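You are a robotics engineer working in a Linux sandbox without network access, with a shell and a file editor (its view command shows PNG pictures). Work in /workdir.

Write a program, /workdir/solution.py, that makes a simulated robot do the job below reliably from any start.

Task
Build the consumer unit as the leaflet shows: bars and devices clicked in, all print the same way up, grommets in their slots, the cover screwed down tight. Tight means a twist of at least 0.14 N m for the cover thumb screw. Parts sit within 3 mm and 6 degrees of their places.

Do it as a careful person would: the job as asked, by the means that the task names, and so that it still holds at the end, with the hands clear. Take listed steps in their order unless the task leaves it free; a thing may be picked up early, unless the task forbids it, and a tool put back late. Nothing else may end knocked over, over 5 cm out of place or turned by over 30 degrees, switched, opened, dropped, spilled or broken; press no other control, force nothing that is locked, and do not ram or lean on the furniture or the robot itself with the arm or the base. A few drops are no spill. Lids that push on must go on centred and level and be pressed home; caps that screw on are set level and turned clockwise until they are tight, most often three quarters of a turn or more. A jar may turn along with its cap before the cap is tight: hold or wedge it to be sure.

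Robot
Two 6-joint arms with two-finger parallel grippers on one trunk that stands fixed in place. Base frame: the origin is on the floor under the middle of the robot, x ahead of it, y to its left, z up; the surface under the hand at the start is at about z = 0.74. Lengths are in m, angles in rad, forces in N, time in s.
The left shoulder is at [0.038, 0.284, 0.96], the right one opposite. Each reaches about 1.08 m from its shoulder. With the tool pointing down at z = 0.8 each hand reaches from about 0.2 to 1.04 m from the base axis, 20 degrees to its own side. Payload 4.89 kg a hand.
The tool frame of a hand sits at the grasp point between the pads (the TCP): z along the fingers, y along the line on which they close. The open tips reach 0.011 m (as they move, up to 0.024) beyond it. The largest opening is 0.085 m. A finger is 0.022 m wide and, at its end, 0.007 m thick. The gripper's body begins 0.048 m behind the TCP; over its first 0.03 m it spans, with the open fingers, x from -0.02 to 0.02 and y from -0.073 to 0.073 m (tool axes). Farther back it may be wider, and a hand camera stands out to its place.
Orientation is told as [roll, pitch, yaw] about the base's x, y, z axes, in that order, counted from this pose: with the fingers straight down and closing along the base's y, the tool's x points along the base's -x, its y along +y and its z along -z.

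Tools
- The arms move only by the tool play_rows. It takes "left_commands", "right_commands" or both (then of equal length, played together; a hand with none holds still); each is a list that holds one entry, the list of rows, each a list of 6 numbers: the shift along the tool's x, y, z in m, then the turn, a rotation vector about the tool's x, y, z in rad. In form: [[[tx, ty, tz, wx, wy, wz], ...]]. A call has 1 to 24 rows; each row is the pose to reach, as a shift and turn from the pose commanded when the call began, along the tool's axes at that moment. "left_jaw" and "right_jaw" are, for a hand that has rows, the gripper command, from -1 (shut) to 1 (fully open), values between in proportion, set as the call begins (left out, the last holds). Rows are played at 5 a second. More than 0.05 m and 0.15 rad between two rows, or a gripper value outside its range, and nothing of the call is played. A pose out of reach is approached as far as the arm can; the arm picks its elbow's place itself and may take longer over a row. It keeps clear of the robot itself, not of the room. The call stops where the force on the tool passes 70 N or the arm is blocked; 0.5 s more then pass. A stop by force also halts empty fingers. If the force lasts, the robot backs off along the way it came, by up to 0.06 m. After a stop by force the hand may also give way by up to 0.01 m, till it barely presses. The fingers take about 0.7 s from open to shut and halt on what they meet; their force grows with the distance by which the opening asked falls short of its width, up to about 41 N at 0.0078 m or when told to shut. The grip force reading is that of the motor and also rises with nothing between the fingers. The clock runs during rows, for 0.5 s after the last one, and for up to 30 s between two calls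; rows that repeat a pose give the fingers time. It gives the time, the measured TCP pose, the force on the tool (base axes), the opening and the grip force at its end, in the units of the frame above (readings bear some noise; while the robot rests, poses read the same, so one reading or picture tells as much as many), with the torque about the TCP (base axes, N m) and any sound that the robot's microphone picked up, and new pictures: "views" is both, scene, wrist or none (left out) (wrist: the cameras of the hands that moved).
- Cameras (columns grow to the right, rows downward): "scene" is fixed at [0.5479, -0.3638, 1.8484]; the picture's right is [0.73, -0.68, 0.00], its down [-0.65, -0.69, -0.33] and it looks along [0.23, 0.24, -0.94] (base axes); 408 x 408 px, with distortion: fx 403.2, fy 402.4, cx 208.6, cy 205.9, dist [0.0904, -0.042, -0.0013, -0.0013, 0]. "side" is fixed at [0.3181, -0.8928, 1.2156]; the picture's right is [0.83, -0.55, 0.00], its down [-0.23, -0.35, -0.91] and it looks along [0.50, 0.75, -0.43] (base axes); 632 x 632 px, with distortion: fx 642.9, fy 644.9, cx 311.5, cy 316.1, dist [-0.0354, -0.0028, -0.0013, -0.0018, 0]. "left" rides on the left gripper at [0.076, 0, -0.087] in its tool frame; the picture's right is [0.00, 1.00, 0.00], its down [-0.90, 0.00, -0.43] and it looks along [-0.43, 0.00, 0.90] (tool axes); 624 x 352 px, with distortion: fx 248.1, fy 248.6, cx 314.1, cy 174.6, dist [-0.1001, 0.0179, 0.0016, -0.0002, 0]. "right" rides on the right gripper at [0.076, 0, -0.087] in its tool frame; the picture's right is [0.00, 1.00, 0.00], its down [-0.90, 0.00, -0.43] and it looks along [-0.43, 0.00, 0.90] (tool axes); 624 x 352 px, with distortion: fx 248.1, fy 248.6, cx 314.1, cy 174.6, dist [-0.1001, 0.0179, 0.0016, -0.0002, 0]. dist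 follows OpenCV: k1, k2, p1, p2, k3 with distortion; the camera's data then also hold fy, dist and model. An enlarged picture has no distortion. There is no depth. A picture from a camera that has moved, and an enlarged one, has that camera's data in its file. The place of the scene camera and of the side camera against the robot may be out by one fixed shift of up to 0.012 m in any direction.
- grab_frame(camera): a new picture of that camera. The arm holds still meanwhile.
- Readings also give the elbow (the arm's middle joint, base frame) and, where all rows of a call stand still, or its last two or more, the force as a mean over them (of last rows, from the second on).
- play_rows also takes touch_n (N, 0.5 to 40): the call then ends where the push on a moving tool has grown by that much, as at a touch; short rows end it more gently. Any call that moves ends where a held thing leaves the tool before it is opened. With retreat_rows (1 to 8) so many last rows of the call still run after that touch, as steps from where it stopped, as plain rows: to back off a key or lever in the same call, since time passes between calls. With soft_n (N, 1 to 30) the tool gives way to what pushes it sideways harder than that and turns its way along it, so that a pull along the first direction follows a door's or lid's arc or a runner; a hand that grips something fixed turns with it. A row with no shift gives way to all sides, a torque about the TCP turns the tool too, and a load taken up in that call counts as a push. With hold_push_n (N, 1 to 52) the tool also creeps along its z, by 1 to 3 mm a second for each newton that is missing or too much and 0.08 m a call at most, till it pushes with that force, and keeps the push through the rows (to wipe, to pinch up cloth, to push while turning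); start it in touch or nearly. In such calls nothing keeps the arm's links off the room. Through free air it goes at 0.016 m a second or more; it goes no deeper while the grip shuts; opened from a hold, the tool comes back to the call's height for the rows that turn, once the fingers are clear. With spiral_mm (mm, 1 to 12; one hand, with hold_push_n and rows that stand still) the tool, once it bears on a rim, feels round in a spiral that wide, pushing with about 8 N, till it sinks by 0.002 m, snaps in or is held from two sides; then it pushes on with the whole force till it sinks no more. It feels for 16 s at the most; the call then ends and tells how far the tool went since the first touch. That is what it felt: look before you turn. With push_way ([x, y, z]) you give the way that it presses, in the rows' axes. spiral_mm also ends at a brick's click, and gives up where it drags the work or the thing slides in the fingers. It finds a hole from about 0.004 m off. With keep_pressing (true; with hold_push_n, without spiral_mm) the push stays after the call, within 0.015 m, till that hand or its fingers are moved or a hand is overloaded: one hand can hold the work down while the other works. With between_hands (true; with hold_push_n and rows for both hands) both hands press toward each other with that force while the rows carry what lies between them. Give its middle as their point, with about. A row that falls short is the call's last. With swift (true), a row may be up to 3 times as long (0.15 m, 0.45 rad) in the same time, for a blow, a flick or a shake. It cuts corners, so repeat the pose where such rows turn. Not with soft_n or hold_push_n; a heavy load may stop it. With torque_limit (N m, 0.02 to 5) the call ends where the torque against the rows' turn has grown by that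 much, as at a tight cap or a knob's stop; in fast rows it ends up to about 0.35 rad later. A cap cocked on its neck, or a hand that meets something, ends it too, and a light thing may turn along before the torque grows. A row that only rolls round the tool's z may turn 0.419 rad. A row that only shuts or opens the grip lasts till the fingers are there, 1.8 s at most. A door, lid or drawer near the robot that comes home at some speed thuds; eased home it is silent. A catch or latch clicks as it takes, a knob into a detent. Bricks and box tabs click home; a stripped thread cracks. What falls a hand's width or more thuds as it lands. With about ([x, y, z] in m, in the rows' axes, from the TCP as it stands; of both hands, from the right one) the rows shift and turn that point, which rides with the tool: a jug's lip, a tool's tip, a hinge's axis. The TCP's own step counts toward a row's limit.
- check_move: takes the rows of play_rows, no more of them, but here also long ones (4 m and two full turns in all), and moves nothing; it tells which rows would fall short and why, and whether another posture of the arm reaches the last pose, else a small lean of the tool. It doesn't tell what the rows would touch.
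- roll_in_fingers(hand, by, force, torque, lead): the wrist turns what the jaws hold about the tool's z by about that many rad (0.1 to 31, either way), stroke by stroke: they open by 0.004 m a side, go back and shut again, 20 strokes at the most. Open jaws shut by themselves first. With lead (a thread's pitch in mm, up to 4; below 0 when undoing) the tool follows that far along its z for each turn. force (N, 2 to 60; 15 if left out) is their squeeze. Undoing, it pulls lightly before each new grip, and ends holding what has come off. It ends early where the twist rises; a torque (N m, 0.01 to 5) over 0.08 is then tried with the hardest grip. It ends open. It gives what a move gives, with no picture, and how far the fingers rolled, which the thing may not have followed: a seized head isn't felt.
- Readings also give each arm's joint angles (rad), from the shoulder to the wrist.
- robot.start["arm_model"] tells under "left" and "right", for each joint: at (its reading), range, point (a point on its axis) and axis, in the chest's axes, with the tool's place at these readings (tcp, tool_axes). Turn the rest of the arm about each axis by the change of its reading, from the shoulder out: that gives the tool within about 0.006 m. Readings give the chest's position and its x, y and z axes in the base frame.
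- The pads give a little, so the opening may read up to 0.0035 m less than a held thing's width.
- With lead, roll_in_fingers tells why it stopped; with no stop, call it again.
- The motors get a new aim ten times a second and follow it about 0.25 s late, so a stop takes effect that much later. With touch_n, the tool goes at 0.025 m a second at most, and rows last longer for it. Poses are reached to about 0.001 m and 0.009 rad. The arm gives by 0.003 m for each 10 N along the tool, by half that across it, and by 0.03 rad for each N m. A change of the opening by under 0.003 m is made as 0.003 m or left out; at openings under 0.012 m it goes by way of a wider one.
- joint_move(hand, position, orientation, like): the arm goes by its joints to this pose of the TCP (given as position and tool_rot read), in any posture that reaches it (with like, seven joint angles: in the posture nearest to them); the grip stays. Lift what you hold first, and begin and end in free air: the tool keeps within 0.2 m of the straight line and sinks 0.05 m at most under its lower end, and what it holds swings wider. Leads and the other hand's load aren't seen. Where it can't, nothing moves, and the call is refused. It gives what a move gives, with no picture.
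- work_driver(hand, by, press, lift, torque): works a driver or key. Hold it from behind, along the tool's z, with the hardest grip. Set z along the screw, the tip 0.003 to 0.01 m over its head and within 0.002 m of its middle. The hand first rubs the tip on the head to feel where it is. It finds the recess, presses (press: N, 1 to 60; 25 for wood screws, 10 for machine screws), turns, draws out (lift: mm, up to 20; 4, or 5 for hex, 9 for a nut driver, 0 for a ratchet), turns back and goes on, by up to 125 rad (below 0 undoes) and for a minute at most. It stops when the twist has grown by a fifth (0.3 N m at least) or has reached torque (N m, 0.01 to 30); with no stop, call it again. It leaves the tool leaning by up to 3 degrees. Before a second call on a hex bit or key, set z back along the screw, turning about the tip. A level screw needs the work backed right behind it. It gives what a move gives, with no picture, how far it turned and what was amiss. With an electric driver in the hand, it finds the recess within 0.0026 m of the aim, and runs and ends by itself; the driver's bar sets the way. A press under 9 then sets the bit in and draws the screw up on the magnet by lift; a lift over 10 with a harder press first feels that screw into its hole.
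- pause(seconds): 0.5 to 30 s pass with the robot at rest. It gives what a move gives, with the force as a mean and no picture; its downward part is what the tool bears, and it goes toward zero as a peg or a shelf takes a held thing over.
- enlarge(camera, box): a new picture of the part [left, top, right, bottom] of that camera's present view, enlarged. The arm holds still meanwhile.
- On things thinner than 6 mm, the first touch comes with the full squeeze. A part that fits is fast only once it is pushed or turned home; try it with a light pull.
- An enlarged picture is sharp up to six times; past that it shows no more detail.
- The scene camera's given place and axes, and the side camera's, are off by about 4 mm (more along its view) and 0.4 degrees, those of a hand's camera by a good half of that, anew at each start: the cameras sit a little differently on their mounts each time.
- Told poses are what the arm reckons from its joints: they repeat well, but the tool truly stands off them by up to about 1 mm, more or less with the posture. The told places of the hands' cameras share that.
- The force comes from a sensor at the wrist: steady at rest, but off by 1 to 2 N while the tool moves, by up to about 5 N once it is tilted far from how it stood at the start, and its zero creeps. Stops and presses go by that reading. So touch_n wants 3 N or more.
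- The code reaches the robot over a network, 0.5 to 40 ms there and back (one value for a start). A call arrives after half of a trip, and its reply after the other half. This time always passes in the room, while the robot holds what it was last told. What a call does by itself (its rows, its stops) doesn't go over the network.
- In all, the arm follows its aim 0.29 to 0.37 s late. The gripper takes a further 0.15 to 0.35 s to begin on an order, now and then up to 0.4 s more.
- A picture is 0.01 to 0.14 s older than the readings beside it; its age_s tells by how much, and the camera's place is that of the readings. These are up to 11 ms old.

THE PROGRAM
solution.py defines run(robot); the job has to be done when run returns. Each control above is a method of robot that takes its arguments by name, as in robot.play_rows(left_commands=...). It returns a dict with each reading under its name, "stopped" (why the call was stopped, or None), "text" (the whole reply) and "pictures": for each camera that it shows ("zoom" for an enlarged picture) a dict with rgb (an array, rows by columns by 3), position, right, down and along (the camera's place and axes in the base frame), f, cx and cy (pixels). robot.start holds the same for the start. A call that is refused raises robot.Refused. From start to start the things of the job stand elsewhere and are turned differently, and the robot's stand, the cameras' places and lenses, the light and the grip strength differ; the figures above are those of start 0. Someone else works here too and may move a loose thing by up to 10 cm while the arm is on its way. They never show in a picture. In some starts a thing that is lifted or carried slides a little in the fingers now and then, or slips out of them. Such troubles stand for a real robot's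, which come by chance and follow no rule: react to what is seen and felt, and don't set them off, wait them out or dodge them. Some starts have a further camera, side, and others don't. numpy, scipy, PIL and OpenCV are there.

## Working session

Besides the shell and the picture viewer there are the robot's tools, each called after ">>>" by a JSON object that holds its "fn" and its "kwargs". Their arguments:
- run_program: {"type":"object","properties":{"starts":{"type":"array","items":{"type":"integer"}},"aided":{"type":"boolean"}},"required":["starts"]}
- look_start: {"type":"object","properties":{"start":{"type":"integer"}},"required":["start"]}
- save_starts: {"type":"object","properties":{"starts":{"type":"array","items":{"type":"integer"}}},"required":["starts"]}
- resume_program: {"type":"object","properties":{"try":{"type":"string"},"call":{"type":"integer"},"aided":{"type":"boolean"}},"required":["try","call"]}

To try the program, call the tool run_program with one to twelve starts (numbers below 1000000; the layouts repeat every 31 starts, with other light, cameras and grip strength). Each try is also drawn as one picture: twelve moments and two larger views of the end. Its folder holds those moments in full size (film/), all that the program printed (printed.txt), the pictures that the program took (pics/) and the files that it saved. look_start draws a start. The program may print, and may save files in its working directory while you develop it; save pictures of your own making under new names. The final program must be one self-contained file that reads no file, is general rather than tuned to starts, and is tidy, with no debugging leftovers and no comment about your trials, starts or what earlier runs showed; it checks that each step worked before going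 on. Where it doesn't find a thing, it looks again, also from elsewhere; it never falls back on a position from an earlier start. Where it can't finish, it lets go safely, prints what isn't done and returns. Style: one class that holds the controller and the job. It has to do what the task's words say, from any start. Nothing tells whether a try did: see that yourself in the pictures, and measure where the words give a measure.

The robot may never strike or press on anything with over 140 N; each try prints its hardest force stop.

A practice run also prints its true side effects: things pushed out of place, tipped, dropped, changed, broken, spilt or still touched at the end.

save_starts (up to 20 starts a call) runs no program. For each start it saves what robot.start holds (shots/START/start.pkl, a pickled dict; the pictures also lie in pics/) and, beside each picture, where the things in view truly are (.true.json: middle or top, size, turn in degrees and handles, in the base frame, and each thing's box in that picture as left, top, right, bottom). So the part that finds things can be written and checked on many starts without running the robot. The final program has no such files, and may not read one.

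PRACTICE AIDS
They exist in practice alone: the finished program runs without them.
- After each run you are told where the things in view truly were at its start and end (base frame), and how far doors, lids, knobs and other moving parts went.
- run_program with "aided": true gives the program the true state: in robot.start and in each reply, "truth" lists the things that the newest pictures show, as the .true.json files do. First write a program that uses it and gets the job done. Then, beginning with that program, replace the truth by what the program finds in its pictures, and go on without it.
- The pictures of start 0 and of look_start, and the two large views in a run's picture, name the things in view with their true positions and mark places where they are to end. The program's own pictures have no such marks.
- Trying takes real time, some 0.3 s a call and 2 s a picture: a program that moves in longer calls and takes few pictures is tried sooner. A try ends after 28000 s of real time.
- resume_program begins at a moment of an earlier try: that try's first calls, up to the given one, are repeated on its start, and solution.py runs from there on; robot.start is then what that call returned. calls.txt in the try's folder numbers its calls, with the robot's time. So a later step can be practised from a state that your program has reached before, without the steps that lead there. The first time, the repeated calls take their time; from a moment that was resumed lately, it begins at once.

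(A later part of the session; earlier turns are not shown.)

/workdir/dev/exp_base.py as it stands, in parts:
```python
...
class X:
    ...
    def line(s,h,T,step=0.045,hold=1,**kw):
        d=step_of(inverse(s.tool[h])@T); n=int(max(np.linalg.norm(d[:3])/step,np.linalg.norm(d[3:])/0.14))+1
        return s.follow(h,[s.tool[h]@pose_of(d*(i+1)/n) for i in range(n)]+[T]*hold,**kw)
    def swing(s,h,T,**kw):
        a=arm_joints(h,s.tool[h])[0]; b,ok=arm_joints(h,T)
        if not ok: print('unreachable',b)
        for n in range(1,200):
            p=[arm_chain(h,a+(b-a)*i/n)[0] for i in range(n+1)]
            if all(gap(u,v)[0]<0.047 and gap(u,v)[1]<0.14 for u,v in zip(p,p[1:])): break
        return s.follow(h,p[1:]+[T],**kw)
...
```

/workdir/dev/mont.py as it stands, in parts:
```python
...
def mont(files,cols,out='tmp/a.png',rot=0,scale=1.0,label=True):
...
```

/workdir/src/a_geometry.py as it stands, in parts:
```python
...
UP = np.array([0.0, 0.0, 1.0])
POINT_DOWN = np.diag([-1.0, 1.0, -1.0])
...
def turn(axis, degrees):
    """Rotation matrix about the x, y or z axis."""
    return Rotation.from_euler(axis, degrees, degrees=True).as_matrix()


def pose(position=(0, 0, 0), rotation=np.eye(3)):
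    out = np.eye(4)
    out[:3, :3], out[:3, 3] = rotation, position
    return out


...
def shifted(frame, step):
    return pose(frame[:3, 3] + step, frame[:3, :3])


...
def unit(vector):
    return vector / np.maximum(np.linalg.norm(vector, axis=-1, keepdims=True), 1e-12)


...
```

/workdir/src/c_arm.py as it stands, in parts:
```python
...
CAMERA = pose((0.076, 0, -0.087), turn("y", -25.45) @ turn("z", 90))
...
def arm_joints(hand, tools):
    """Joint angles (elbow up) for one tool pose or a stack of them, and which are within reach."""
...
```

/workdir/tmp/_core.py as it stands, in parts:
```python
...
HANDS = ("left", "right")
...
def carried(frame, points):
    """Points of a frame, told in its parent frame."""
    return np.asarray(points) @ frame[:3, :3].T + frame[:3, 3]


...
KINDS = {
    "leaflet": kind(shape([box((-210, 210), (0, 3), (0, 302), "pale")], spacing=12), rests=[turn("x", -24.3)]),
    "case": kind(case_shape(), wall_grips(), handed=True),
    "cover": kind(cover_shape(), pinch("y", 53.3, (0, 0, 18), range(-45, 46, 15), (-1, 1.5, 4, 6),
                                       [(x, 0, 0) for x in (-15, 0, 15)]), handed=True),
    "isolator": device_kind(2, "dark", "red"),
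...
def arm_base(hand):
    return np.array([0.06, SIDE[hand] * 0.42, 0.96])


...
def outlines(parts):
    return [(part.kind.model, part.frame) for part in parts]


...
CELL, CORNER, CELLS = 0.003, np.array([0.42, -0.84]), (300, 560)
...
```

```bash
cd /workdir && cat src/e_finding.py
```

```text
# ---------------------------------------------------------------- finding things

LABELS = ("wood", "light", "shade", "white", "grey", "dark", "red", "yellow", "blue", "green")
CHROMA = [("red", 0.62, 0.04), ("yellow", 0.17, 0.55), ("yellow", 0.0, 0.3), ("blue", -0.18, -0.4), ("green", -0.33, 0.42)]
LIKENESS = {tone: np.array([likes.get(label, -1.0) for label in LABELS], np.float32) for tone, likes in {
    "wood": {"wood": 1, "light": 1, "shade": 0},
    "light": {"light": 1, "wood": -0.2, "yellow": 0.5},
    "white": {"white": 1, "grey": 0.5, "dark": -0.5, "shade": -0.5},
    "grey": {"white": 0.2, "grey": 1, "dark": 0.3, "shade": -0.5},
    "dark": {"grey": 0.3, "dark": 1, "shade": 0},
    "knurled": {"dark": 1, "grey": 0.8, "white": 0, "shade": 0.2},
    "neutral": {"white": 1, "grey": 1, "dark": 1, "shade": 0},
    "pale": {"white": 1, "grey": 1, "dark": 0.3, "shade": -0.3},
    "brass": {"yellow": 1, "light": 0.5, "shade": 0.5, "wood": 0, "red": 0.3, "dark": 0.3, "grey": 0, "white": 0},
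    "yellow": {"yellow": 1, "white": 0, "light": -0.3, "dark": -0.5, "shade": -0.5},
    **{tone: {tone: 1, "dark": -0.5, "shade": -0.5, "white": -0.5} for tone in ("red", "blue", "green")}}.items()}
CELL, CORNER, CELLS = 0.003, np.array([0.42, -0.84]), (300, 560)
ON_TABLE = (np.eye(3), np.array([0.01, 0.01, 1e-5, 1e-4, 1e-4, 0.2]))
ANY_WAY = (np.eye(3), np.array([0.006, 0.006, 0.006, 0.15, 0.15, 0.15]))


def colour_labels(image, usual_wood):
    """The colour of each pixel as an index into LABELS, judged against the table's wood; and the wood's brightness."""
    red, green, blue = np.moveaxis(image, 2, 0)
    chroma = np.dstack([red - green, green - blue]) / (image.max(axis=2, keepdims=True) + 8)
    value, wood_chroma = image.mean(axis=2), np.array([0.22, 0.21])
    woody = (np.linalg.norm(chroma - wood_chroma, axis=2) < 0.09) & (value > 60)
    if woody.mean() > 0.15:
        wood_chroma, usual_wood = np.median(chroma[woody], axis=0), np.median(value[woody])
    names, *centres = zip(("wood", *wood_chroma), ("grey", *0.15 * wood_chroma), *CHROMA)
    nearest = np.argmin([((chroma - centre) ** 2).sum(axis=2) for centre in zip(*centres)], axis=0)
    wood, neutral = (nearest == 0).astype(np.float32), nearest == 1
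    light = value * cv2.blur(wood, (81, 81)) > 1.12 * cv2.blur(value * wood, (81, 81))
    value /= usual_wood
    labels = np.array([LABELS.index(name) for name in names], np.uint8)[nearest]
    for name, where in (("light", (wood > 0) & light), ("shade", (wood > 0) & (value < 0.4)),
                        ("white", neutral & (value > 1.5)), ("dark", neutral & (value < 0.72) | (value < 0.12))):
        labels[where] = LABELS.index(name)
    return labels, usual_wood


def free_pixels(view, things):
    """1 where neither the hand nor one of the things shows."""
    mask = np.ones(view.labels.shape, np.uint8)
    for model, frame in view.blinds + things:
        for s in model.body:
            pixels, depth = project(view, carried(frame, s.points))
            if (depth > 0.005).sum() > 2:
                cv2.fillConvexPoly(mask, cv2.convexHull(pixels[depth > 0.005].round().astype(np.int32)), 0)
    return cv2.erode(mask, np.ones((5, 5))).astype(np.float32)


def grid_warp(view, height):
    """The mapping from the cells of the table's grid, at this height, to the pixels of a view."""
    lens = np.array([[view.focal, 0, view.centre[0]], [0, view.focal, view.centre[1]], [0, 0, 1]])
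    return lens @ inverse(view.pose)[:3] @ [[CELL, 0, CORNER[0]], [0, CELL, CORNER[1]], [0, 0, height], [0, 0, 1]]


def tone_map(views, masks, tone, height):
    """Over the grid of the table: how well the views agree that there is this tone at this height."""
    total = np.zeros(CELLS[::-1] + (2,), np.float32)
    for view, mask in zip(views, masks):
        warp = grid_warp(view, height)
        ahead = np.add.outer(warp[2, 1] * np.arange(CELLS[1]), warp[2, 0] * np.arange(CELLS[0]) + warp[2, 2]) > 0
        total += ahead[..., None] * cv2.warpPerspective(np.dstack([LIKENESS[tone][view.labels] * mask, mask]), warp,
                                                        CELLS, flags=cv2.INTER_LINEAR | cv2.WARP_INVERSE_MAP)
    return (total[..., 0] - 0.2) / (total[..., 1] + 0.3)


def cell_steps(offsets):
    """Level offsets as steps of the index into the flattened grid."""
    return np.round(offsets[..., :2] / CELL).astype(int) @ [1, CELLS[0]]


def bench_map(views):
    """The cells that belong to the table top, judged from the wood along its front."""
    wood = tone_map(views, [free_pixels(view, []) for view in views], "wood", TABLE) > 0.3
    wood = cv2.morphologyEx(wood.astype(np.uint8), cv2.MORPH_OPEN, np.ones((7, 7)))
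    front = np.argmax(wood.sum(axis=0) > 0.4 * wood.sum(axis=0).max())
    rows = np.flatnonzero(wood[:, front:front + 50].any(axis=1))
    bench = np.zeros_like(wood)
    bench[rows[0]:rows[-1] + 1, front:-30] = 1
    return bench


def template(model, rest):
    """Points on a resting part with their tones, the commonest tone, and points just outside its rim."""
    rng = np.random.default_rng(0)
    points, tones = carried(rest, model.faces.points), model.faces.tones
    upward, low = model.faces.normals @ rest[2, :3], points[:, 2] < TABLE + 0.09
    top = low & (upward > 0.3)
    top[top] = ~hidden(points[top] + 0.3 * MM * UP, 100 * UP, [(model, rest)])
    used = top | low & (np.abs(upward) < 0.3) & (points[:, 2] > TABLE + 0.02) & (rng.random(len(points)) < 0.3)
    names, counts = np.unique(tones[used], return_counts=True)
    shares = np.sqrt(counts) / np.sqrt(counts).sum()
    chosen = np.concatenate([rng.choice(np.flatnonzero(used & (tones == name)), int(70 * share) + 1)
                             for name, share in zip(names, shares)])
    rim = rng.choice(points[top], 3000) + 6 * MM * unit(rng.normal(size=(3000, 3)) * [1, 1, 0])
    rim = rim[KDTree(points[top, :2]).query(rim[:, :2])[0] > 4.5 * MM]
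    rim = rim[~hidden(rim * [1, 1, 0], 100 * UP, [(model, rest)])][:40]
    return points[chosen], tones[chosen], names[counts.argmax()], rim


def proposals(kind, views, things, bench):
    """Poses in which a part of this kind may rest on the table, with their scores, the likeliest first."""
    bench = cv2.erode(bench, np.ones((3, 3)))
    masks = [free_pixels(view, things) * cv2.warpPerspective(bench, grid_warp(view, TABLE), view.labels.shape[::-1])
             for view in views]
    layer = lru_cache(maxsize=None)(lambda tone, level: tone_map(views, masks, tone, TABLE + 5 * MM * level))
    model, found = kind.model, []
    stride, tried, yaw_step = (4, 6000, 5) if model.radius > 0.1 else (1, 2000, 10)
    for rest, doubt in [(rest, 0.0) for rest in kind.rests] + [(rest, 0.12) for rest in kind.odd_rests]:
        rest = shifted(rest, -carried(rest, model.centre) * [1, 1, 0])
        points, tones, main, rim = template(model, rest)
        levels, rim_levels = (np.round((each[:, 2] - TABLE) / (5 * MM)) for each in (points, rim))

        def match(places, yaws):
            cells, turns = cell_steps(places - CORNER)[:, None], turn("z", yaws[:, None])
            top = sum(layer(tone, level).take(cells + cell_steps(turns @ point), mode="clip")
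                      for point, tone, level in zip(points, tones, levels))
            beside = sum(layer(main, level).take(cells + cell_steps(turns @ point), mode="clip").clip(-0.5)
                         for point, level in zip(rim, rim_levels))
            return top / len(points) - 0.5 * beside / len(rim)

        span = int(1.6 * np.linalg.norm(points[:, :2], axis=1).mean() / CELL) | 1
        rough = np.mean([layer(main, level) for level in levels[tones == main]], axis=0)
        rough = cv2.blur(rough, (span, span)) - cv2.blur(rough, (4 * span + 1, 4 * span + 1))
        rough += 2 * (rough - cv2.dilate(rough, np.ones((span, span))))
        rough = np.where(bench > 0, rough, -9)[::stride, ::stride]
        likely = np.unravel_index(np.argsort(-rough, axis=None)[:tried], rough.shape)
        places, yaws = CORNER + CELL * stride * np.stack(likely[::-1], axis=1), np.arange(0, 360, yaw_step)
        scores = match(places, yaws)
        for _ in range(2 * kind.count + 2):
            where, which = np.unravel_index(scores.argmax(), scores.shape)
            scores[np.linalg.norm(places - places[where], axis=1) < 0.8 * model.radius] = -9
            near = places[where] + CELL * np.array(list(product(range(-2 * stride, 2 * stride + 1), repeat=2)))
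            near_yaws = yaws[which] + yaw_step * np.linspace(-1, 1, 9)
            fine = match(near, near_yaws)
            where, which = np.unravel_index(fine.argmax(), fine.shape)
            found.append((fine.max() - doubt, doubt, pose((*near[where], 0), turn("z", near_yaws[which])) @ rest))
    return sorted(found, key=lambda entry: -entry[0])


def colour_support(model, frame, views, things):
    """How well the colours in the views agree with the model's visible faces, from -1 to 1."""
    faces, total, weight = model.faces, 0.0, 3.0
    points, normals = carried(frame, faces.points), faces.normals @ frame[:3, :3].T
    for view in views:
        eye = view.pose[:3, 3]
        pixels, depth = project(view, points)
        facing = (unit(eye - points) * normals).sum(axis=1)
        seen = in_frame(view, pixels, depth, 1) & (facing > 0.2)
        seen[seen] = ~hidden(points[seen], eye, [(model, frame)] + view.blinds + things)
        labels = view.labels[tuple(pixels[seen].round().astype(int).T[::-1])]
        total += facing[seen] @ np.array([LIKENESS[tone][label] for tone, label in zip(faces.tones[seen], labels)])
        weight += facing[seen].sum()
    return total / weight


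def belief(model, frame, views, things):
    """How well colours and edges bear a pose out: about 0.7 if it is right, under 0.3 if it is wrong."""
    hits = edge_support(model, frame, views, things)
    return (colour_support(model, frame, views, things) + hits.sum() / (len(hits) + 10)) / 2


def showing(views, model, frame):
    """The views in which some of a model lies."""
    points = carried(frame, model.edges[::10, :3])
    return [view for view in views if in_frame(view, *project(view, points), 4).mean() > 0.2]


def overlap(model, frame, things):
    """The share of a model's surface that lies within other things."""
    points = carried(frame, model.faces.points[::4] - 1.5 * MM * model.faces.normals[::4])
    return sum(inside(other.planes, carried(inverse(place), points)).any(axis=1).mean() for other, place in things
               if np.linalg.norm(carried(place, other.centre) - carried(frame, model.centre)) < other.radius + model.radius)


def settle(kind, frame, views, things, freedom=ON_TABLE, jumps=()):
    """Fit a pose, also from a jump aside and the other way round. Returns the best belief and its pose."""
    model, views = kind.model, showing(views, kind.model, frame)
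    middle = pose(carried(frame, model.centre))
    starts = [frame] + [shifted(frame, jump * MM * side * axis) for jump in jumps for side in (-1, 1)
                        for axis in frame[:3, :2].T]
    if model.radius < 0.04 and abs(frame[2, 2]) < 0.5:
        starts.append(middle @ HALF_TURN @ inverse(middle) @ frame)
    ways = [fit([(model, np.eye(4))], start, views, things, freedom, (6, 4, 3, 2, 1.2)) for start in starts]
    ways += [way @ HALF_TURN for way in ways if kind.handed]
    return max(((belief(model, way, views, things), way) for way in ways), key=lambda entry: entry[0])


def find(name, count, views, things, bench):
    """Up to count resting parts of one kind, apart from the known things."""
    kind, found = KINDS[name], []
    listed = proposals(kind, views, things, bench)
    fitted = []
    for score, doubt, frame in listed[:5 * count + 2]:
        if score > min(0.45, listed[0][0] - 0.3):
            score, frame = settle(kind, frame, views, things, jumps=[12] if name == "case" else [])
            fitted.append((score - doubt, frame))
    for score, frame in sorted(fitted, key=lambda entry: -entry[0]):
        if score > max(0.3, max(s for s, _ in fitted) - 0.2) and len(found) < count and overlap(kind.model, frame, things + outlines(found)) < 0.03:
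            found.append(Record(name=name, kind=kind, frame=frame, score=score, rest=[round(s,2) for s,_ in fitted], prop=[round(s,2) for s,_,_ in listed[:6]]))
    if 0 < len(found) < count:
        found += find(name, count - len(found), views, things + outlines(found), bench)
    return found
```

```bash
cd /workdir && tail -n 110 solution.py; cat dev/exp_base.py dev/vis.py dev/data.py dev/t_find.py; cat show_true.py; ls runs runs/* | head -80
```

```text
    slopes = np.stack([((project(view, points + 1e-4 * axis)[0] - pixels) * normals).sum(axis=1) / 1e-4
                       for axis in np.eye(3)], axis=1)
    weight = np.sqrt(weight / (1 + (offset / (0.4 * reach)) ** 2)) / (0.6 + 0.3 * reach)
    return points, slopes * weight[:, None], offset * weight


def twist_columns(frame, points, slopes):
    """Slopes against a shift and turn of the frame, in its own axes."""
    return np.hstack([slopes @ frame[:3, :3], np.cross(points - frame[:3, 3], slopes) @ frame[:3, :3]])


def fit(model, frame, views, things, freedom, reaches=(4, 3, 2, 1.2, 0.7, 0.5)):
    """Fit a pose to the edges in the views. freedom is (axes, spreads): how far it may shift and turn."""
    axes, spreads = freedom
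    pivot = pose(carried(frame, model.centre), axes)
    held, step = inverse(pivot) @ frame, np.zeros(6)
    for reach in reaches:
        seen = [(view, visible_edges(view, model, frame, things)) for view in views]
        for _ in range(2):
            rows, values = [np.diag(1 / spreads)], [-step / spreads]
            for view, edges in seen:
                if len(edges) >= 6:
                    points, slopes, offsets = edge_equations(view, frame, edges, reach * MM)
                    rows.append(twist_columns(pose(carried(frame, model.centre), axes), points, slopes) / 3)
                    values.append(offsets / 3)
            step += np.linalg.lstsq(np.vstack(rows), np.concatenate(values), rcond=None)[0]
            frame = pivot @ pose_of(step) @ held
    return frame


def edge_support(model, frame, views, things):
    """The share of the visible edge samples that lie on an edge of the picture, and their number."""
    hits = []
    for view in views:
        edges = visible_edges(view, model, frame, things)
        if len(edges) >= 6:
            _, pixels, normals, scale = edge_lines(view, frame, edges)
            offset, weight = match_edges(view, pixels, normals, 2.0)
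            hits.append(weight * np.exp(-0.5 * (offset / np.maximum(0.8, 0.45 * MM * scale)) ** 2))
    hits = np.concatenate(hits) if hits else np.zeros(0)
    return (hits.mean() if len(hits) else 0.0), len(hits)
import time, pickle
from PIL import Image
class X:
    def __init__(s,robot):
        s.robot=robot; s.tool={}; s.width={}; s.force={}; s.read(robot.start); s.t0=time.time()
    def read(s,r):
        s.r=r
        for h in HANDS:
            s.tool[h]=pose(r[h+'_position'],Rotation.from_euler('xyz',r[h+'_tool_rot']).as_matrix()@POINT_DOWN); s.width[h]=r[h+'_width']; s.force[h]=np.array(r[h+'_wrist_force'])
        return r
    def follow(s,h,path,opening=None,**kw):
        aim=s.tool[h]
        for k in range(0,len(path),24):
            c=path[k:k+24]; a={h+'_commands':[[step_of(inverse(aim)@p).tolist() for p in c]]}
            if opening is not None: a[h+'_jaw']=float(np.clip(opening/OPEN*2-1,-1,1))
            r=s.read(s.robot.play_rows(**a,**kw)); aim=c[-1]
            if r['stopped']: break
        return r
    def line(s,h,T,step=0.045,hold=1,**kw):
        d=step_of(inverse(s.tool[h])@T); n=int(max(np.linalg.norm(d[:3])/step,np.linalg.norm(d[3:])/0.14))+1
        return s.follow(h,[s.tool[h]@pose_of(d*(i+1)/n) for i in range(n)]+[T]*hold,**kw)
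    def swing(s,h,T,**kw):
        a=arm_joints(h,s.tool[h])[0]; b,ok=arm_joints(h,T)
        if not ok: print('unreachable',b)
        for n in range(1,200):
            p=[arm_chain(h,a+(b-a)*i/n)[0] for i in range(n+1)]
            if all(gap(u,v)[0]<0.047 and gap(u,v)[1]<0.14 for u,v in zip(p,p[1:])): break
        return s.follow(h,p[1:]+[T],**kw)
    def jaw(s,h,w): return s.follow(h,[s.tool[h]],opening=w)
    def rep(s,h,tag,ref=None):
        r=s.r; extra=[l for l in r['text'].split('\n') if not l.startswith(('left_','right_','chest','time_s')) and 'joints allow' not in l]
        d=np.array(r[h+'_position']) if ref is None else (np.array(r[h+'_position'])-ref[:3,3])*1000
        print(tag,r['time_s'],round(time.time()-s.t0),np.round(d,4 if ref is None else 1),'F',r[h+'_wrist_force'],'w',r[h+'_width'],(r['stopped'] or '')[:60],{k:v for k,v in r.items() if not k.startswith(('left_','right_','chest','time_s','text','stopped','truth','pictures','stops so')) and 'allow' not in k},[l for l in extra if not l.startswith('stop')])
    def zoom(s,h,Xp,half,name):
        v=Record(pose=s.tool[h]@CAMERA,dist=np.zeros(5),focal=np.array([248.,248]),centre=np.array([314.,175]))
        u,d=project(v,np.array([Xp])); u=u[0]; w=half/d[0]*248
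        p=s.robot.enlarge(camera=h,box=[int(b) for b in (max(0,u[0]-w*1.77),max(0,u[1]-w),min(624,u[0]+w*1.77),min(352,u[1]+w))])['pictures']['zoom']
        Image.fromarray(p['rgb']).save(name+'.png'); pickle.dump(p,open(name+'.pkl','wb'))
    def truth(s,*names):
        r=s.robot.grab_frame(camera='scene'); print([(t['name'],t['centre'],t['yaw'],t['tilt']) for t in r['truth'] if any(n in t['name'] for n in names)])
def grip(tip,yaw,tilt,w):
    R=turn('z',yaw)@turn('y',tilt)@POINT_DOWN
    return pose(np.array(tip)*MM-R[:,2]*tip_reach(w*MM),R)
def back(T,d): return T@pose((0,0,-d))
def up(T,d): return shifted(T,UP*d)
CASE=pose([0.8454,-0.0078,0.74],turn('z',-89.57))
def viewpoints(eye,target):
    ray=unit(np.array(target)-eye); 
    tilt=Rotation.align_vectors([ray],[-UP])[0].as_matrix()
    out=[]
    for roll in range(0,360,15):
        R=tilt@turn('z',roll)@POINT_DOWN@turn('y',12)
        out.append(pose(eye-R@CAMERA[:3,3],R))
    return np.array(out)
def run(robot):
    x=X(robot)
    x.swing('right',pose([0.42,-0.55,1.03],POINT_DOWN))
    SP={'left':[(0.66,0.45),(0.66,0.22),(0.66,0.0),(0.84,0.03),(0.84,0.25),(0.84,0.48),(0.98,0.4)],
        'right':[(0.66,-0.45),(0.66,-0.2),(0.84,-0.05),(0.84,-0.27),(0.84,-0.48),(0.98,-0.42),(0.98,-0.22)]}
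    for h in HANDS:
        for sx,sy in SP[h]:
            for pull in (0,0.03,0.06,0.09,0.12):
                eye=np.array([sx,sy,TABLE+0.37]); eye[:2]-=pull*unit(eye[:2]-arm_base(h)[:2])
                V=viewpoints(eye,[sx,sy,TABLE]); q,ok=arm_joints(h,V)
                if ok.any(): break
            q0=arm_joints(h,x.tool[h])[0]; c=np.where(ok,np.abs(q-q0).sum(1),99)
            x.swing(h,V[c.argmin()]); robot.enlarge(camera=h,box=[104,0,524,236])
        x.swing(h,pose([0.42,0.55*SIDE[h],1.03],POINT_DOWN))
    print(x.r['time_s'],round(time.time()-x.t0))
import time, pickle
from PIL import Image
class X:
    def __init__(s,robot):
        s.robot=robot; s.tool={}; s.width={}; s.force={}; s.read(robot.start); s.t0=time.time()
    def read(s,r):
        s.r=r
        for h in HANDS:
            s.tool[h]=pose(r[h+'_position'],Rotation.from_euler('xyz',r[h+'_tool_rot']).as_matrix()@POINT_DOWN); s.width[h]=r[h+'_width']; s.force[h]=np.array(r[h+'_wrist_force'])
        return r
    def follow(s,h,path,opening=None,**kw):
        aim=s.tool[h]
        for k in range(0,len(path),24):
            c=path[k:k+24]; a={h+'_commands':[[step_of(inverse(aim)@p).tolist() for p in c]]}
            if opening is not None: a[h+'_jaw']=float(np.clip(opening/OPEN*2-1,-1,1))
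            r=s.read(s.robot.play_rows(**a,**kw)); aim=c[-1]
            if r['stopped']: break
        return r
    def line(s,h,T,step=0.045,hold=1,**kw):
        d=step_of(inverse(s.tool[h])@T); n=int(max(np.linalg.norm(d[:3])/step,np.linalg.norm(d[3:])/0.14))+1
        return s.follow(h,[s.tool[h]@pose_of(d*(i+1)/n) for i in range(n)]+[T]*hold,**kw)
    def swing(s,h,T,**kw):
        a=arm_joints(h,s.tool[h])[0]; b,ok=arm_joints(h,T)
        if not ok: print('unreachable',b)
        for n in range(1,200):
            p=[arm_chain(h,a+(b-a)*i/n)[0] for i in range(n+1)]
            if all(gap(u,v)[0]<0.047 and gap(u,v)[1]<0.14 for u,v in zip(p,p[1:])): break
        return s.follow(h,p[1:]+[T],**kw)
    def jaw(s,h,w): return s.follow(h,[s.tool[h]],opening=w)
    def rep(s,h,tag,ref=None):
        r=s.r; extra=[l for l in r['text'].split('\n') if not l.startswith(('left_','right_','chest','time_s')) and 'joints allow' not in l]
        d=np.array(r[h+'_position']) if ref is None else (np.array(r[h+'_position'])-ref[:3,3])*1000
        print(tag,r['time_s'],round(time.time()-s.t0),np.round(d,4 if ref is None else 1),'F',r[h+'_wrist_force'],'w',r[h+'_width'],(r['stopped'] or '')[:60],{k:v for k,v in r.items() if not k.startswith(('left_','right_','chest','time_s','text','stopped','truth','pictures','stops so')) and 'allow' not in k},[l for l in extra if not l.startswith('stop')])
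    def zoom(s,h,Xp,half,name):
        v=Record(pose=s.tool[h]@CAMERA,dist=np.zeros(5),focal=np.array([248.,248]),centre=np.array([314.,175]))
        u,d=project(v,np.array([Xp])); u=u[0]; w=half/d[0]*248
        p=s.robot.enlarge(camera=h,box=[int(b) for b in (max(0,u[0]-w*1.77),max(0,u[1]-w),min(624,u[0]+w*1.77),min(352,u[1]+w))])['pictures']['zoom']
        Image.fromarray(p['rgb']).save(name+'.png'); pickle.dump(p,open(name+'.pkl','wb'))
    def truth(s,*names):
        r=s.robot.grab_frame(camera='scene'); print([(t['name'],t['centre'],t['yaw'],t['tilt']) for t in r['truth'] if any(n in t['name'] for n in names)])
def grip(tip,yaw,tilt,w):
    R=turn('z',yaw)@turn('y',tilt)@POINT_DOWN
    return pose(np.array(tip)*MM-R[:,2]*tip_reach(w*MM),R)
def back(T,d): return T@pose((0,0,-d))
def up(T,d): return shifted(T,UP*d)
CASE=pose([0.8454,-0.0078,0.74],turn('z',-89.57))
"""dev helpers on top of the src modules"""
import glob,pickle,json,os,sys
from PIL import Image
_src=''.join(open(f).read()+'\n\n' for f in sorted(glob.glob('/workdir/src/[a-f]_*.py')))
open('/workdir/tmp/_core.py','w').write(_src)
exec(compile(_src,'/workdir/tmp/_core.py','exec'))
np.set_printoptions(precision=4,suppress=True,linewidth=200)
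def mkview(p,hand='left',width=85,mount=np.eye(4)):
    R=Rotation.from_matrix(np.stack([p['right'],p['down'],p['along']],1)).as_matrix()
    told=pose(p['position'],R)
    im=cv2.GaussianBlur(p['rgb'].astype(np.float32),(0,0),0.7)
    return Record(rgb=p['rgb'],image=im,told=told,pose=told@mount,hand=hand,focal=p['f'],centre=np.array([p['cx'],p['cy']]),
        labels=colour_labels(im,110)[0],blinds=[(hand_outline(width),told@inverse(CAMERA))])
def loadpic(path):
    p=json.load(open(path[:-4]+'.json')); p['rgb']=np.array(Image.open(path).convert('RGB')); return p
def overlay(view,items,things=[],scale=2,gamma=0.75,color=(0,255,255)):
    im=cv2.resize((255*(view.rgb/255.)**gamma).astype(np.uint8),None,fx=scale,fy=scale,interpolation=cv2.INTER_CUBIC)
    for k,(m,f) in enumerate(items):
        e=visible_edges(view,m,f,things+[t for j,t in enumerate(items) if j!=k])
        if len(e)==0: continue
        for u in (project(view,carried(f,e[:,:3]))[0]+0.5)*scale-0.5:
            cv2.circle(im,(int(round(u[0]*4)),int(round(u[1]*4))),3,color,-1,cv2.LINE_AA,2)
    return im
from mont import mont
from vis import *
sys.path.insert(0,'/workdir')
from show_true import things as true_things
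NAME={'blue neutral bar':'blue bar','blue plug-on breaker':'blue breaker','green plug-on breaker':'green breaker','red plug-on breaker':'red breaker','yellow plug-on breaker':'yellow breaker','cable entry grommet':'grommet','consumer unit case':'case','consumer unit cover':'cover','grey way blank':'blank','main isolator':'isolator','residual current device':'RCD'}
STARTS=[0,1,2,3,4,5,6,7,8,9,13,14]
def survey_views(s):
    fs=sorted(glob.glob(f'/workdir/runs/009_start{s}/pics/*zoom.png'))
    return [mkview(loadpic(f),'left' if k<7 else 'right') for k,f in enumerate(fs)]
def true_poses(s):
    """candidates for each true thing"""
    out=[]
    for t in true_things(s):
        k=NAME.get(t['name'])
        if not k: print('?',t['name']); continue
        K=KINDS[k]; c=np.array(t['centre']); cands=[]
        rests=[K.rests[0]] if t['tilt']<45 else K.rests[1:3 if 'bar' not in k else 2]
        for r in rests:
            for f in(0,180):
                F=pose(rotation=turn('z',t['yaw']+f))@r; m=carried(F,K.model.centre); F[:2,3]+=c[:2]-m[:2]; cands.append(F)
        out.append((k,cands,t))
    return out
ON_TABLE=(np.eye(3),np.array([.01,.01,1e-5,1e-4,1e-4,.2]))
import sys,time; sys.path.insert(0,'dev')
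from data import *
R=pickle.load(open('tmp/truefit.pkl','rb'))
for s in map(int,sys.argv[1:]):
    V=survey_views(s); t=time.time(); bench=bench_map(V); parts=[]; mounts={h:np.eye(4) for h in HANDS}
    for n,K in KINDS.items():
        t1=time.time(); f=find(n,K.count,V,outlines(parts),bench); parts+=f
        if n in('isolator','blank'): calibrate(parts[1:],V,mounts,(4,3,2,1.5,1))
    for p in parts: p.score,p.frame=settle(p.kind,p.frame,V,outlines([q for q in parts if q is not p]))
    calibrate(parts[1:],V,mounts,(2,1.5,1,1))
    for n,K in KINDS.items():
        f=[p for p in parts if p.name==n]; err=[]
        for p in f:
            c=[(gap(F@tw,p.frame)) for k,F in R[s] if k==n and 'bar' not in n for tw in list(K.twins)+[HALF_TURN]]
            if c: e=min(c,key=lambda g:g[0]+g[1]*.03); err.append((round(e[0]*1000,1),round(np.degrees(e[1]))))
        bad=len(f)<K.count or any(e[0]>4 or e[1]>8 for e in err)
        if bad or len(sys.argv)==2: print(s,n,'BAD' if bad else '',[round(float(p.score),2) for p in f],np.array(err).ravel(),np.array(f[0].rest) if f else '',np.array(f[0].prop) if f else '',round(time.time()-t1,1))
    print(s,'time',round(time.time()-t),'min score',min((round(float(p.score),2),p.name) for p in parts),[(step_of(mounts[h])*1000).round(1) for h in HANDS])
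    pickle.dump(([(p.name,p.frame) for p in parts],mounts,bench),open(f'tmp/found{s}.pkl','wb'))
    mont([overlay(V[i],outlines(parts),scale=1) for i in (1,2,3,4,8,10)],3,out=f'tmp/f{s}.png')
import json,sys,glob
def things(s):
    out={}
    for f in sorted(glob.glob(f'shots/{s}/pics/*.true.json')):
        t=json.load(open(f))
        for k in t:
            if k not in('time_s','things'): print('extra',k,t[k])
        for e in t['things']:
            out[(e['name'],tuple(e.get('centre',e.get('top',[]))))]=e
    return sorted(out.values(),key=lambda e:e['name'])
if __name__=='__main__':
  for s in sys.argv[1:]:
    print('--',s)
    for e in things(s):
        print(e['name'],e['centre'],e['size'],e['yaw'],e['tilt'],{k:v for k,v in e.items() if k not in('name','centre','size','yaw','tilt','box','foot_top_z')} or '')
runs:
002_start0
003_start0
004_start0
005_start0
006_start0
007_start0
008_start0
008_start31
008_start62
009_start0
009_start1
009_start13
009_start14
009_start2
009_start3
009_start4
009_start5
009_start6
009_start7
009_start8
009_start9

runs/002_start0:
calls.txt
film
film.png
l0.png
pics
printed.txt
solution.py
z0.png
z1.png

runs/003_start0:
calls.txt
film
film.png
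l0.png
l1.png
l2.png
pics
printed.txt
solution.py
z00.png
z01.png
z02.png
z03.png
z04.png
z05.png
z06.png
z07.png
z08.png
z09.png
z10.png
z11.png
z12.png
z13.png
z14.png
z15.png

runs/004_start0:
calls.txt
case0.png
case1.png
case2.png
case3.png
caseA0.png
caseA1.png
caseA2.png
caseA3.png
caseA4.png
caseA5.png
cover0.png
cover1.png
film
film.png
pics
printed.txt
solution.py
```

View /workdir/start0/pics/000_side.png

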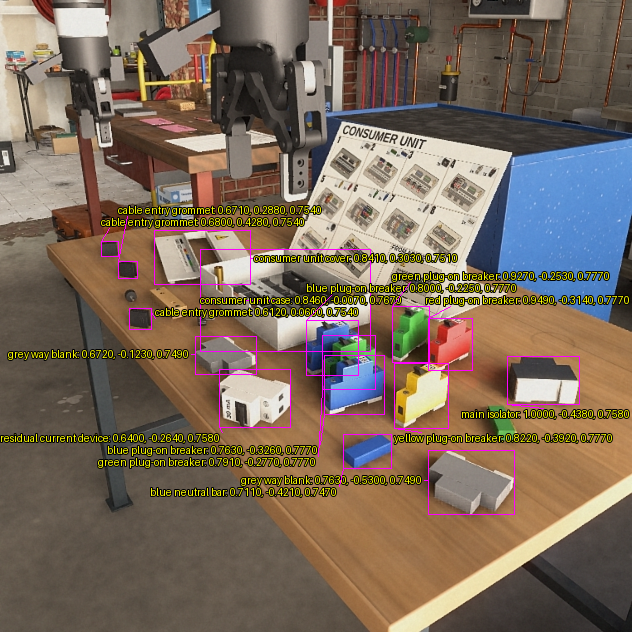

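View /workdir/start0/pics/000_scene.png

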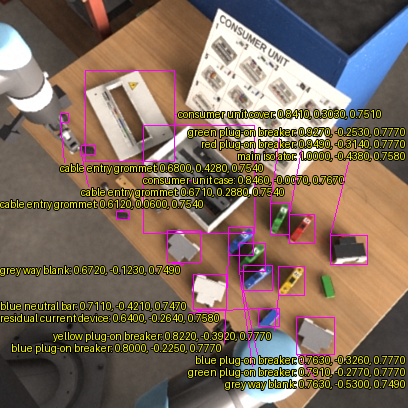

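```bash
cd /workdir && cat dev/mont.py && cat > dev/scene.py <<'EOF'
from vis import *
TONE={'white':(235,235,235),'neutral':(200,200,200),'pale':(170,170,180),'dark':(40,40,40),'brass':(190,150,50),'red':(220,40,40),'yellow':(230,210,30),'blue':(40,80,220),'green':(30,160,60),'grey':(130,130,130),'knurled':(70,70,70),'light':(230,190,130)}
def load_scene(s):
    ps,mounts,bench=pickle.load(open(f'/workdir/tmp/found{s}.pkl','rb'))
    return [Record(name=n,kind=KINDS[n],frame=f) for n,f in ps],bench
def draw_top(things,bench=None,scale=450,extra=[],x1=1.25,y1=0.72):
    W,H=int(2*y1*scale),int((x1-0.5)*scale); im=np.full((H,W,3),90,np.uint8)
    px=lambda p:np.stack([(y1-p[:,1])*scale,(x1-p[:,0])*scale],1)
    if bench is not None:
        r,c=np.nonzero(bench); lo=CORNER+CELL*np.array([c.min(),r.min()]); hi=CORNER+CELL*np.array([c.max(),r.max()])
        a,b=px(np.array([lo,hi])).astype(int); cv2.rectangle(im,tuple(map(int,a)),tuple(map(int,b)),(170,130,90),-1)
    S=[(carried(f,s.points),TONE[s.tone]) for m,f in things for s in m.body]
    for p,c in sorted(S,key=lambda e:e[0][:,2].max()):
        h=cv2.convexHull(px(p).round().astype(np.int32)); cv2.fillConvexPoly(im,h,c); cv2.polylines(im,[h],True,tuple(int(v*.6) for v in c))
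    for h in HANDS:
        u=px(arm_base(h)[None])[0]; cv2.circle(im,(int(u[0]),int(u[1])),int(.905*scale),(255,255,255),1)
    for p,c in extra:
        for u in px(p): cv2.circle(im,(int(u[0]),int(u[1])),1,c,-1)
    return im
if __name__=='__main__':
    ims=[]
    for s in [0,1,2,3,4,5,6,7,8,9,13,14]:
        P,b=load_scene(s); im=draw_top(outlines(P),b,scale=380); cv2.putText(im,str(s),(5,20),0,.7,(255,255,255),2); ims.append(im)
    mont(ims,3,out='/workdir/tmp/a.png')
EOF
cd dev && python3 scene.py
```

```text
import sys
from PIL import Image, ImageDraw
def mont(files,cols,out='tmp/a.png',rot=0,scale=1.0,label=True):
    ims=[(Image.open(f) if isinstance(f,str) else Image.fromarray(f)).convert('RGB').rotate(rot) for f in files]
    ims=[i.resize((int(i.width*scale),int(i.height*scale)),Image.LANCZOS) for i in ims]
    w=max(i.width for i in ims);h=max(i.height for i in ims)
    W=Image.new('RGB',(w*cols,h*((len(ims)+cols-1)//cols)))
    for k,i in enumerate(ims):
        if label and isinstance(files[k],str): ImageDraw.Draw(i).text((2,2),files[k].split('/')[-1][:-4],fill=(255,255,0))
        W.paste(i,(w*(k%cols),h*(k//cols)))
    W.save(out)
if __name__=='__main__':
    mont(sys.argv[4:],int(sys.argv[1]),rot=int(sys.argv[2]),scale=float(sys.argv[3]))
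```

View /workdir/tmp/a.png

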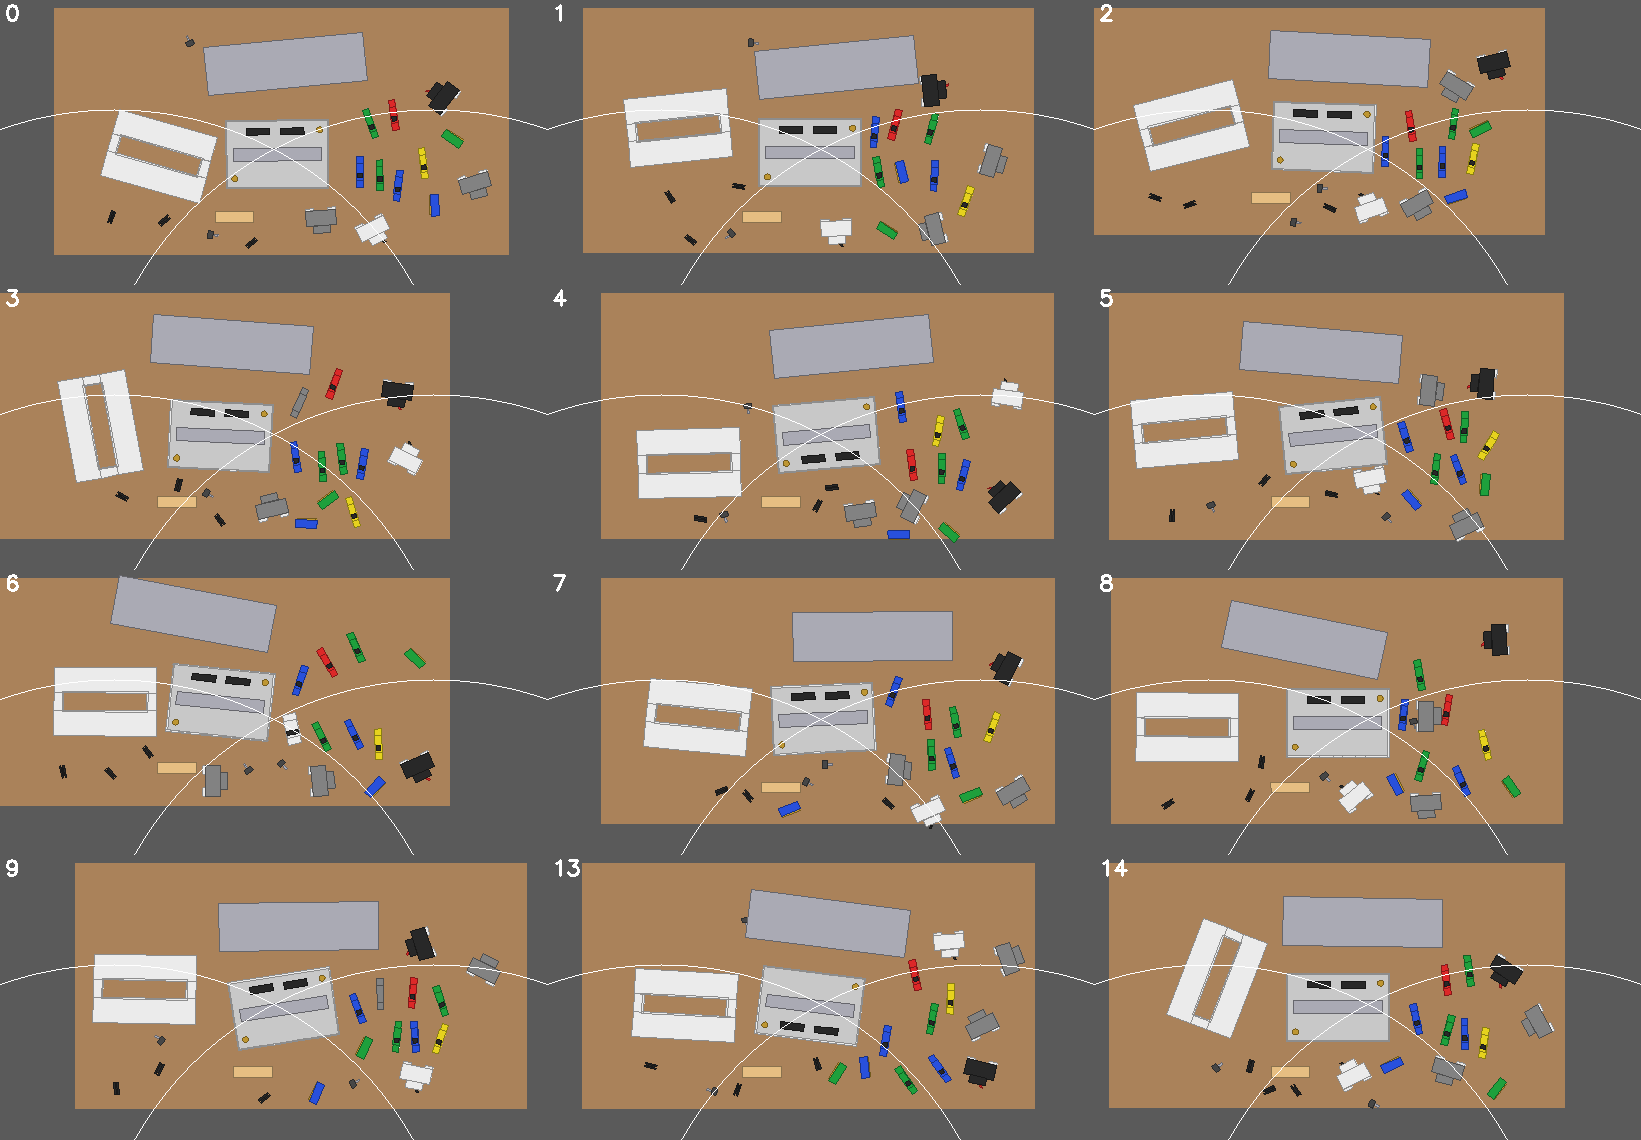

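```bash
cd /workdir && cat > dev/exp.py <<'EOF'
def run(robot):
    x=X(robot); h='left'
    for roll,tilts in((180,(50,60,75,85)),(0,(60,75,85))):
      for t in tilts:
        R=turn('y',-t)@POINT_DOWN@turn('z',roll)
        T=pose([0.86,0.66,0.90],R); x.swing(h,T)
        cam=(T@CAMERA)[2,3]-T[2,3]
        low=min(cam-0.06,0.242*np.cos(np.radians(t))-0.075,-0.03)
        x.line(h,shifted(T,UP*(0.74-low-0.90)))
        r=x.line(h,pose([0.86,0.66,0.74],R),step=0.003,touch_n=4)
        print(roll,t,'tcp z',round((x.tool[h][2,3]-0.74)*1000,1),'cam z',round(((x.tool[h]@CAMERA)[2,3]-0.74)*1000,1),r[h+'_wrist_force'],r[h+'_torque'],(r['stopped'] or '')[:30])
        x.line(h,T)
    x.swing('left',pose([0.62,0.16,1.0],turn('z',0)@POINT_DOWN))
    for k,(e,tg) in enumerate((((0.60,-0.2,1.12),(0.60,0.16,1.12)),)):
        ray=unit(np.array(tg)-e); V=[]
        for roll in range(0,360,15):
            R=Rotation.align_vectors([ray],[-UP])[0].as_matrix()@turn('z',roll)@POINT_DOWN@turn('y',25.45); V.append(pose(e-R@CAMERA[:3,3],R))
        V=np.array(V); q,ok=arm_joints('right',V); c=np.where(ok,np.abs(q-arm_joints('right',x.tool['right'])[0]).sum(1),99)
        x.swing('right',V[c.argmin()])
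        for j,yaw in enumerate((0,90)):
            x.swing('left',pose([0.62,0.16,1.0],turn('z',yaw)@POINT_DOWN))
            p=robot.enlarge(camera='right',box=[137,0,487,352])['pictures']['zoom']; pickle.dump((p,x.tool['left']),open(f'hand{j}.pkl','wb')); Image.fromarray(p['rgb']).save(f'hand{j}.png')
EOF
cat src/a_geometry.py src/c_arm.py dev/exp_base.py dev/exp.py > solution.py
```

```text
(no output)
```

>>> {"fn": "run_program", "kwargs": {"starts": [3]}}

```text
start 3: the program ran to its end; ended at 69 s after 35 calls; force stops 0; side effects: none; picture: runs/010_start3/film.png
truly, at the start (base frame, m): consumer unit case middle [0.853, 0.14, 0.767], turned -93.0 degrees; cable entry grommet middle [0.694, 0.399, 0.754], turned 58.0 degrees; cable entry grommet middle [0.724, 0.25, 0.754], turned -14.0 degrees; cable entry grommet middle [0.632, 0.142, 0.754], turned 38.0 degrees; consumer unit cover middle [0.879, 0.456, 0.751], turned 10.0 degrees; main isolator middle [0.96, -0.325, 0.758], turned -7.0 degrees; residual current device middle [0.799, -0.352, 0.758], turned 152.0 degrees; red plug-on breaker middle [0.99, -0.159, 0.777], turned -110.0 degrees; yellow plug-on breaker middle [0.652, -0.208, 0.777], turned -74.0 degrees; blue plug-on breaker middle [0.798, -0.058, 0.777], turned -81.0 degrees; blue plug-on breaker middle [0.779, -0.233, 0.777], turned -99.0 degrees; green plug-on breaker middle [0.793, -0.179, 0.777], turned -83.0 degrees; green plug-on breaker middle [0.772, -0.127, 0.777], turned -87.0 degrees; grey way blank middle [0.94, -0.068, 0.773], turned -115.0 degrees; grey way blank middle [0.667, 0.006, 0.749], turned -167.0 degrees; blue neutral bar middle [0.624, -0.086, 0.747], turned 88.0 degrees
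truly, at the end (base frame, m): consumer unit case middle [0.853, 0.14, 0.767], turned -93.0 degrees; cable entry grommet middle [0.694, 0.399, 0.754], turned 58.0 degrees; cable entry grommet middle [0.724, 0.25, 0.754], turned -14.0 degrees; cable entry grommet middle [0.632, 0.142, 0.754], turned 38.0 degrees; consumer unit cover middle [0.879, 0.456, 0.751], turned 10.0 degrees; main isolator middle [0.96, -0.325, 0.758], turned -7.0 degrees; residual current device middle [0.799, -0.352, 0.758], turned 152.0 degrees; red plug-on breaker middle [0.99, -0.159, 0.777], turned -110.0 degrees; yellow plug-on breaker middle [0.652, -0.208, 0.777], turned -74.0 degrees; blue plug-on breaker middle [0.798, -0.058, 0.777], turned -81.0 degrees; blue plug-on breaker middle [0.779, -0.233, 0.777], turned -99.0 degrees; green plug-on breaker middle [0.793, -0.179, 0.777], turned -83.0 degrees; green plug-on breaker middle [0.772, -0.127, 0.777], turned -87.0 degrees; grey way blank middle [0.94, -0.068, 0.773], turned -115.0 degrees; grey way blank middle [0.667, 0.006, 0.749], turned -167.0 degrees; blue neutral bar middle [0.624, -0.086, 0.747], turned 88.0 degrees
180 50 tcp z 16.1 cam z 130.2 [-0.9, -0.6, 1.4] [0.08, -0.02, 0.08] stopped in row 7 (left hand): 
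180 60 tcp z 26.7 cam z 135.6 [-1.6, -0.8, -0.4] [0.04, -0.07, 0.11] stopped in row 7 (left hand): 
180 75 tcp z 101.6 cam z 195.6 [-1.5, -0.2, -0.1] [0.01, -0.03, 0.04] stopped in row 8 (left hand): 
unreachable [-0.62770943  1.09247257  1.49796705  4.0535599   0.94584532  3.07843548]
180 85 tcp z 147.7 cam z 231.0 [-1.6, -0.9, -0.8] [0.02, -0.08, 0.13] stopped in row 5 (left hand): 
0 60 tcp z 33.2 cam z 11.1 [-1.4, -0.7, -0.4] [0.06, -0.09, 0.11] stopped in row 19 (left hand):
0 75 tcp z 97.8 cam z 45.7 [-1.9, -0.6, 0.3] [0.05, 0.04, 0.1] stopped in row 11 (left hand):
0 85 tcp z 149.1 cam z 79.9 [-1.9, -0.7, -1.4] [0.03, -0.16, 0.09] stopped in row 9 (left hand):
```

```bash
cd /workdir && grep -i -n "stop" runs/010_start3/calls.txt | cut -c1-260 | head; python3 dev/mont.py 2 0 1 runs/010_start3/hand0.png runs/010_start3/hand1.png
```

```text
(no output)
```

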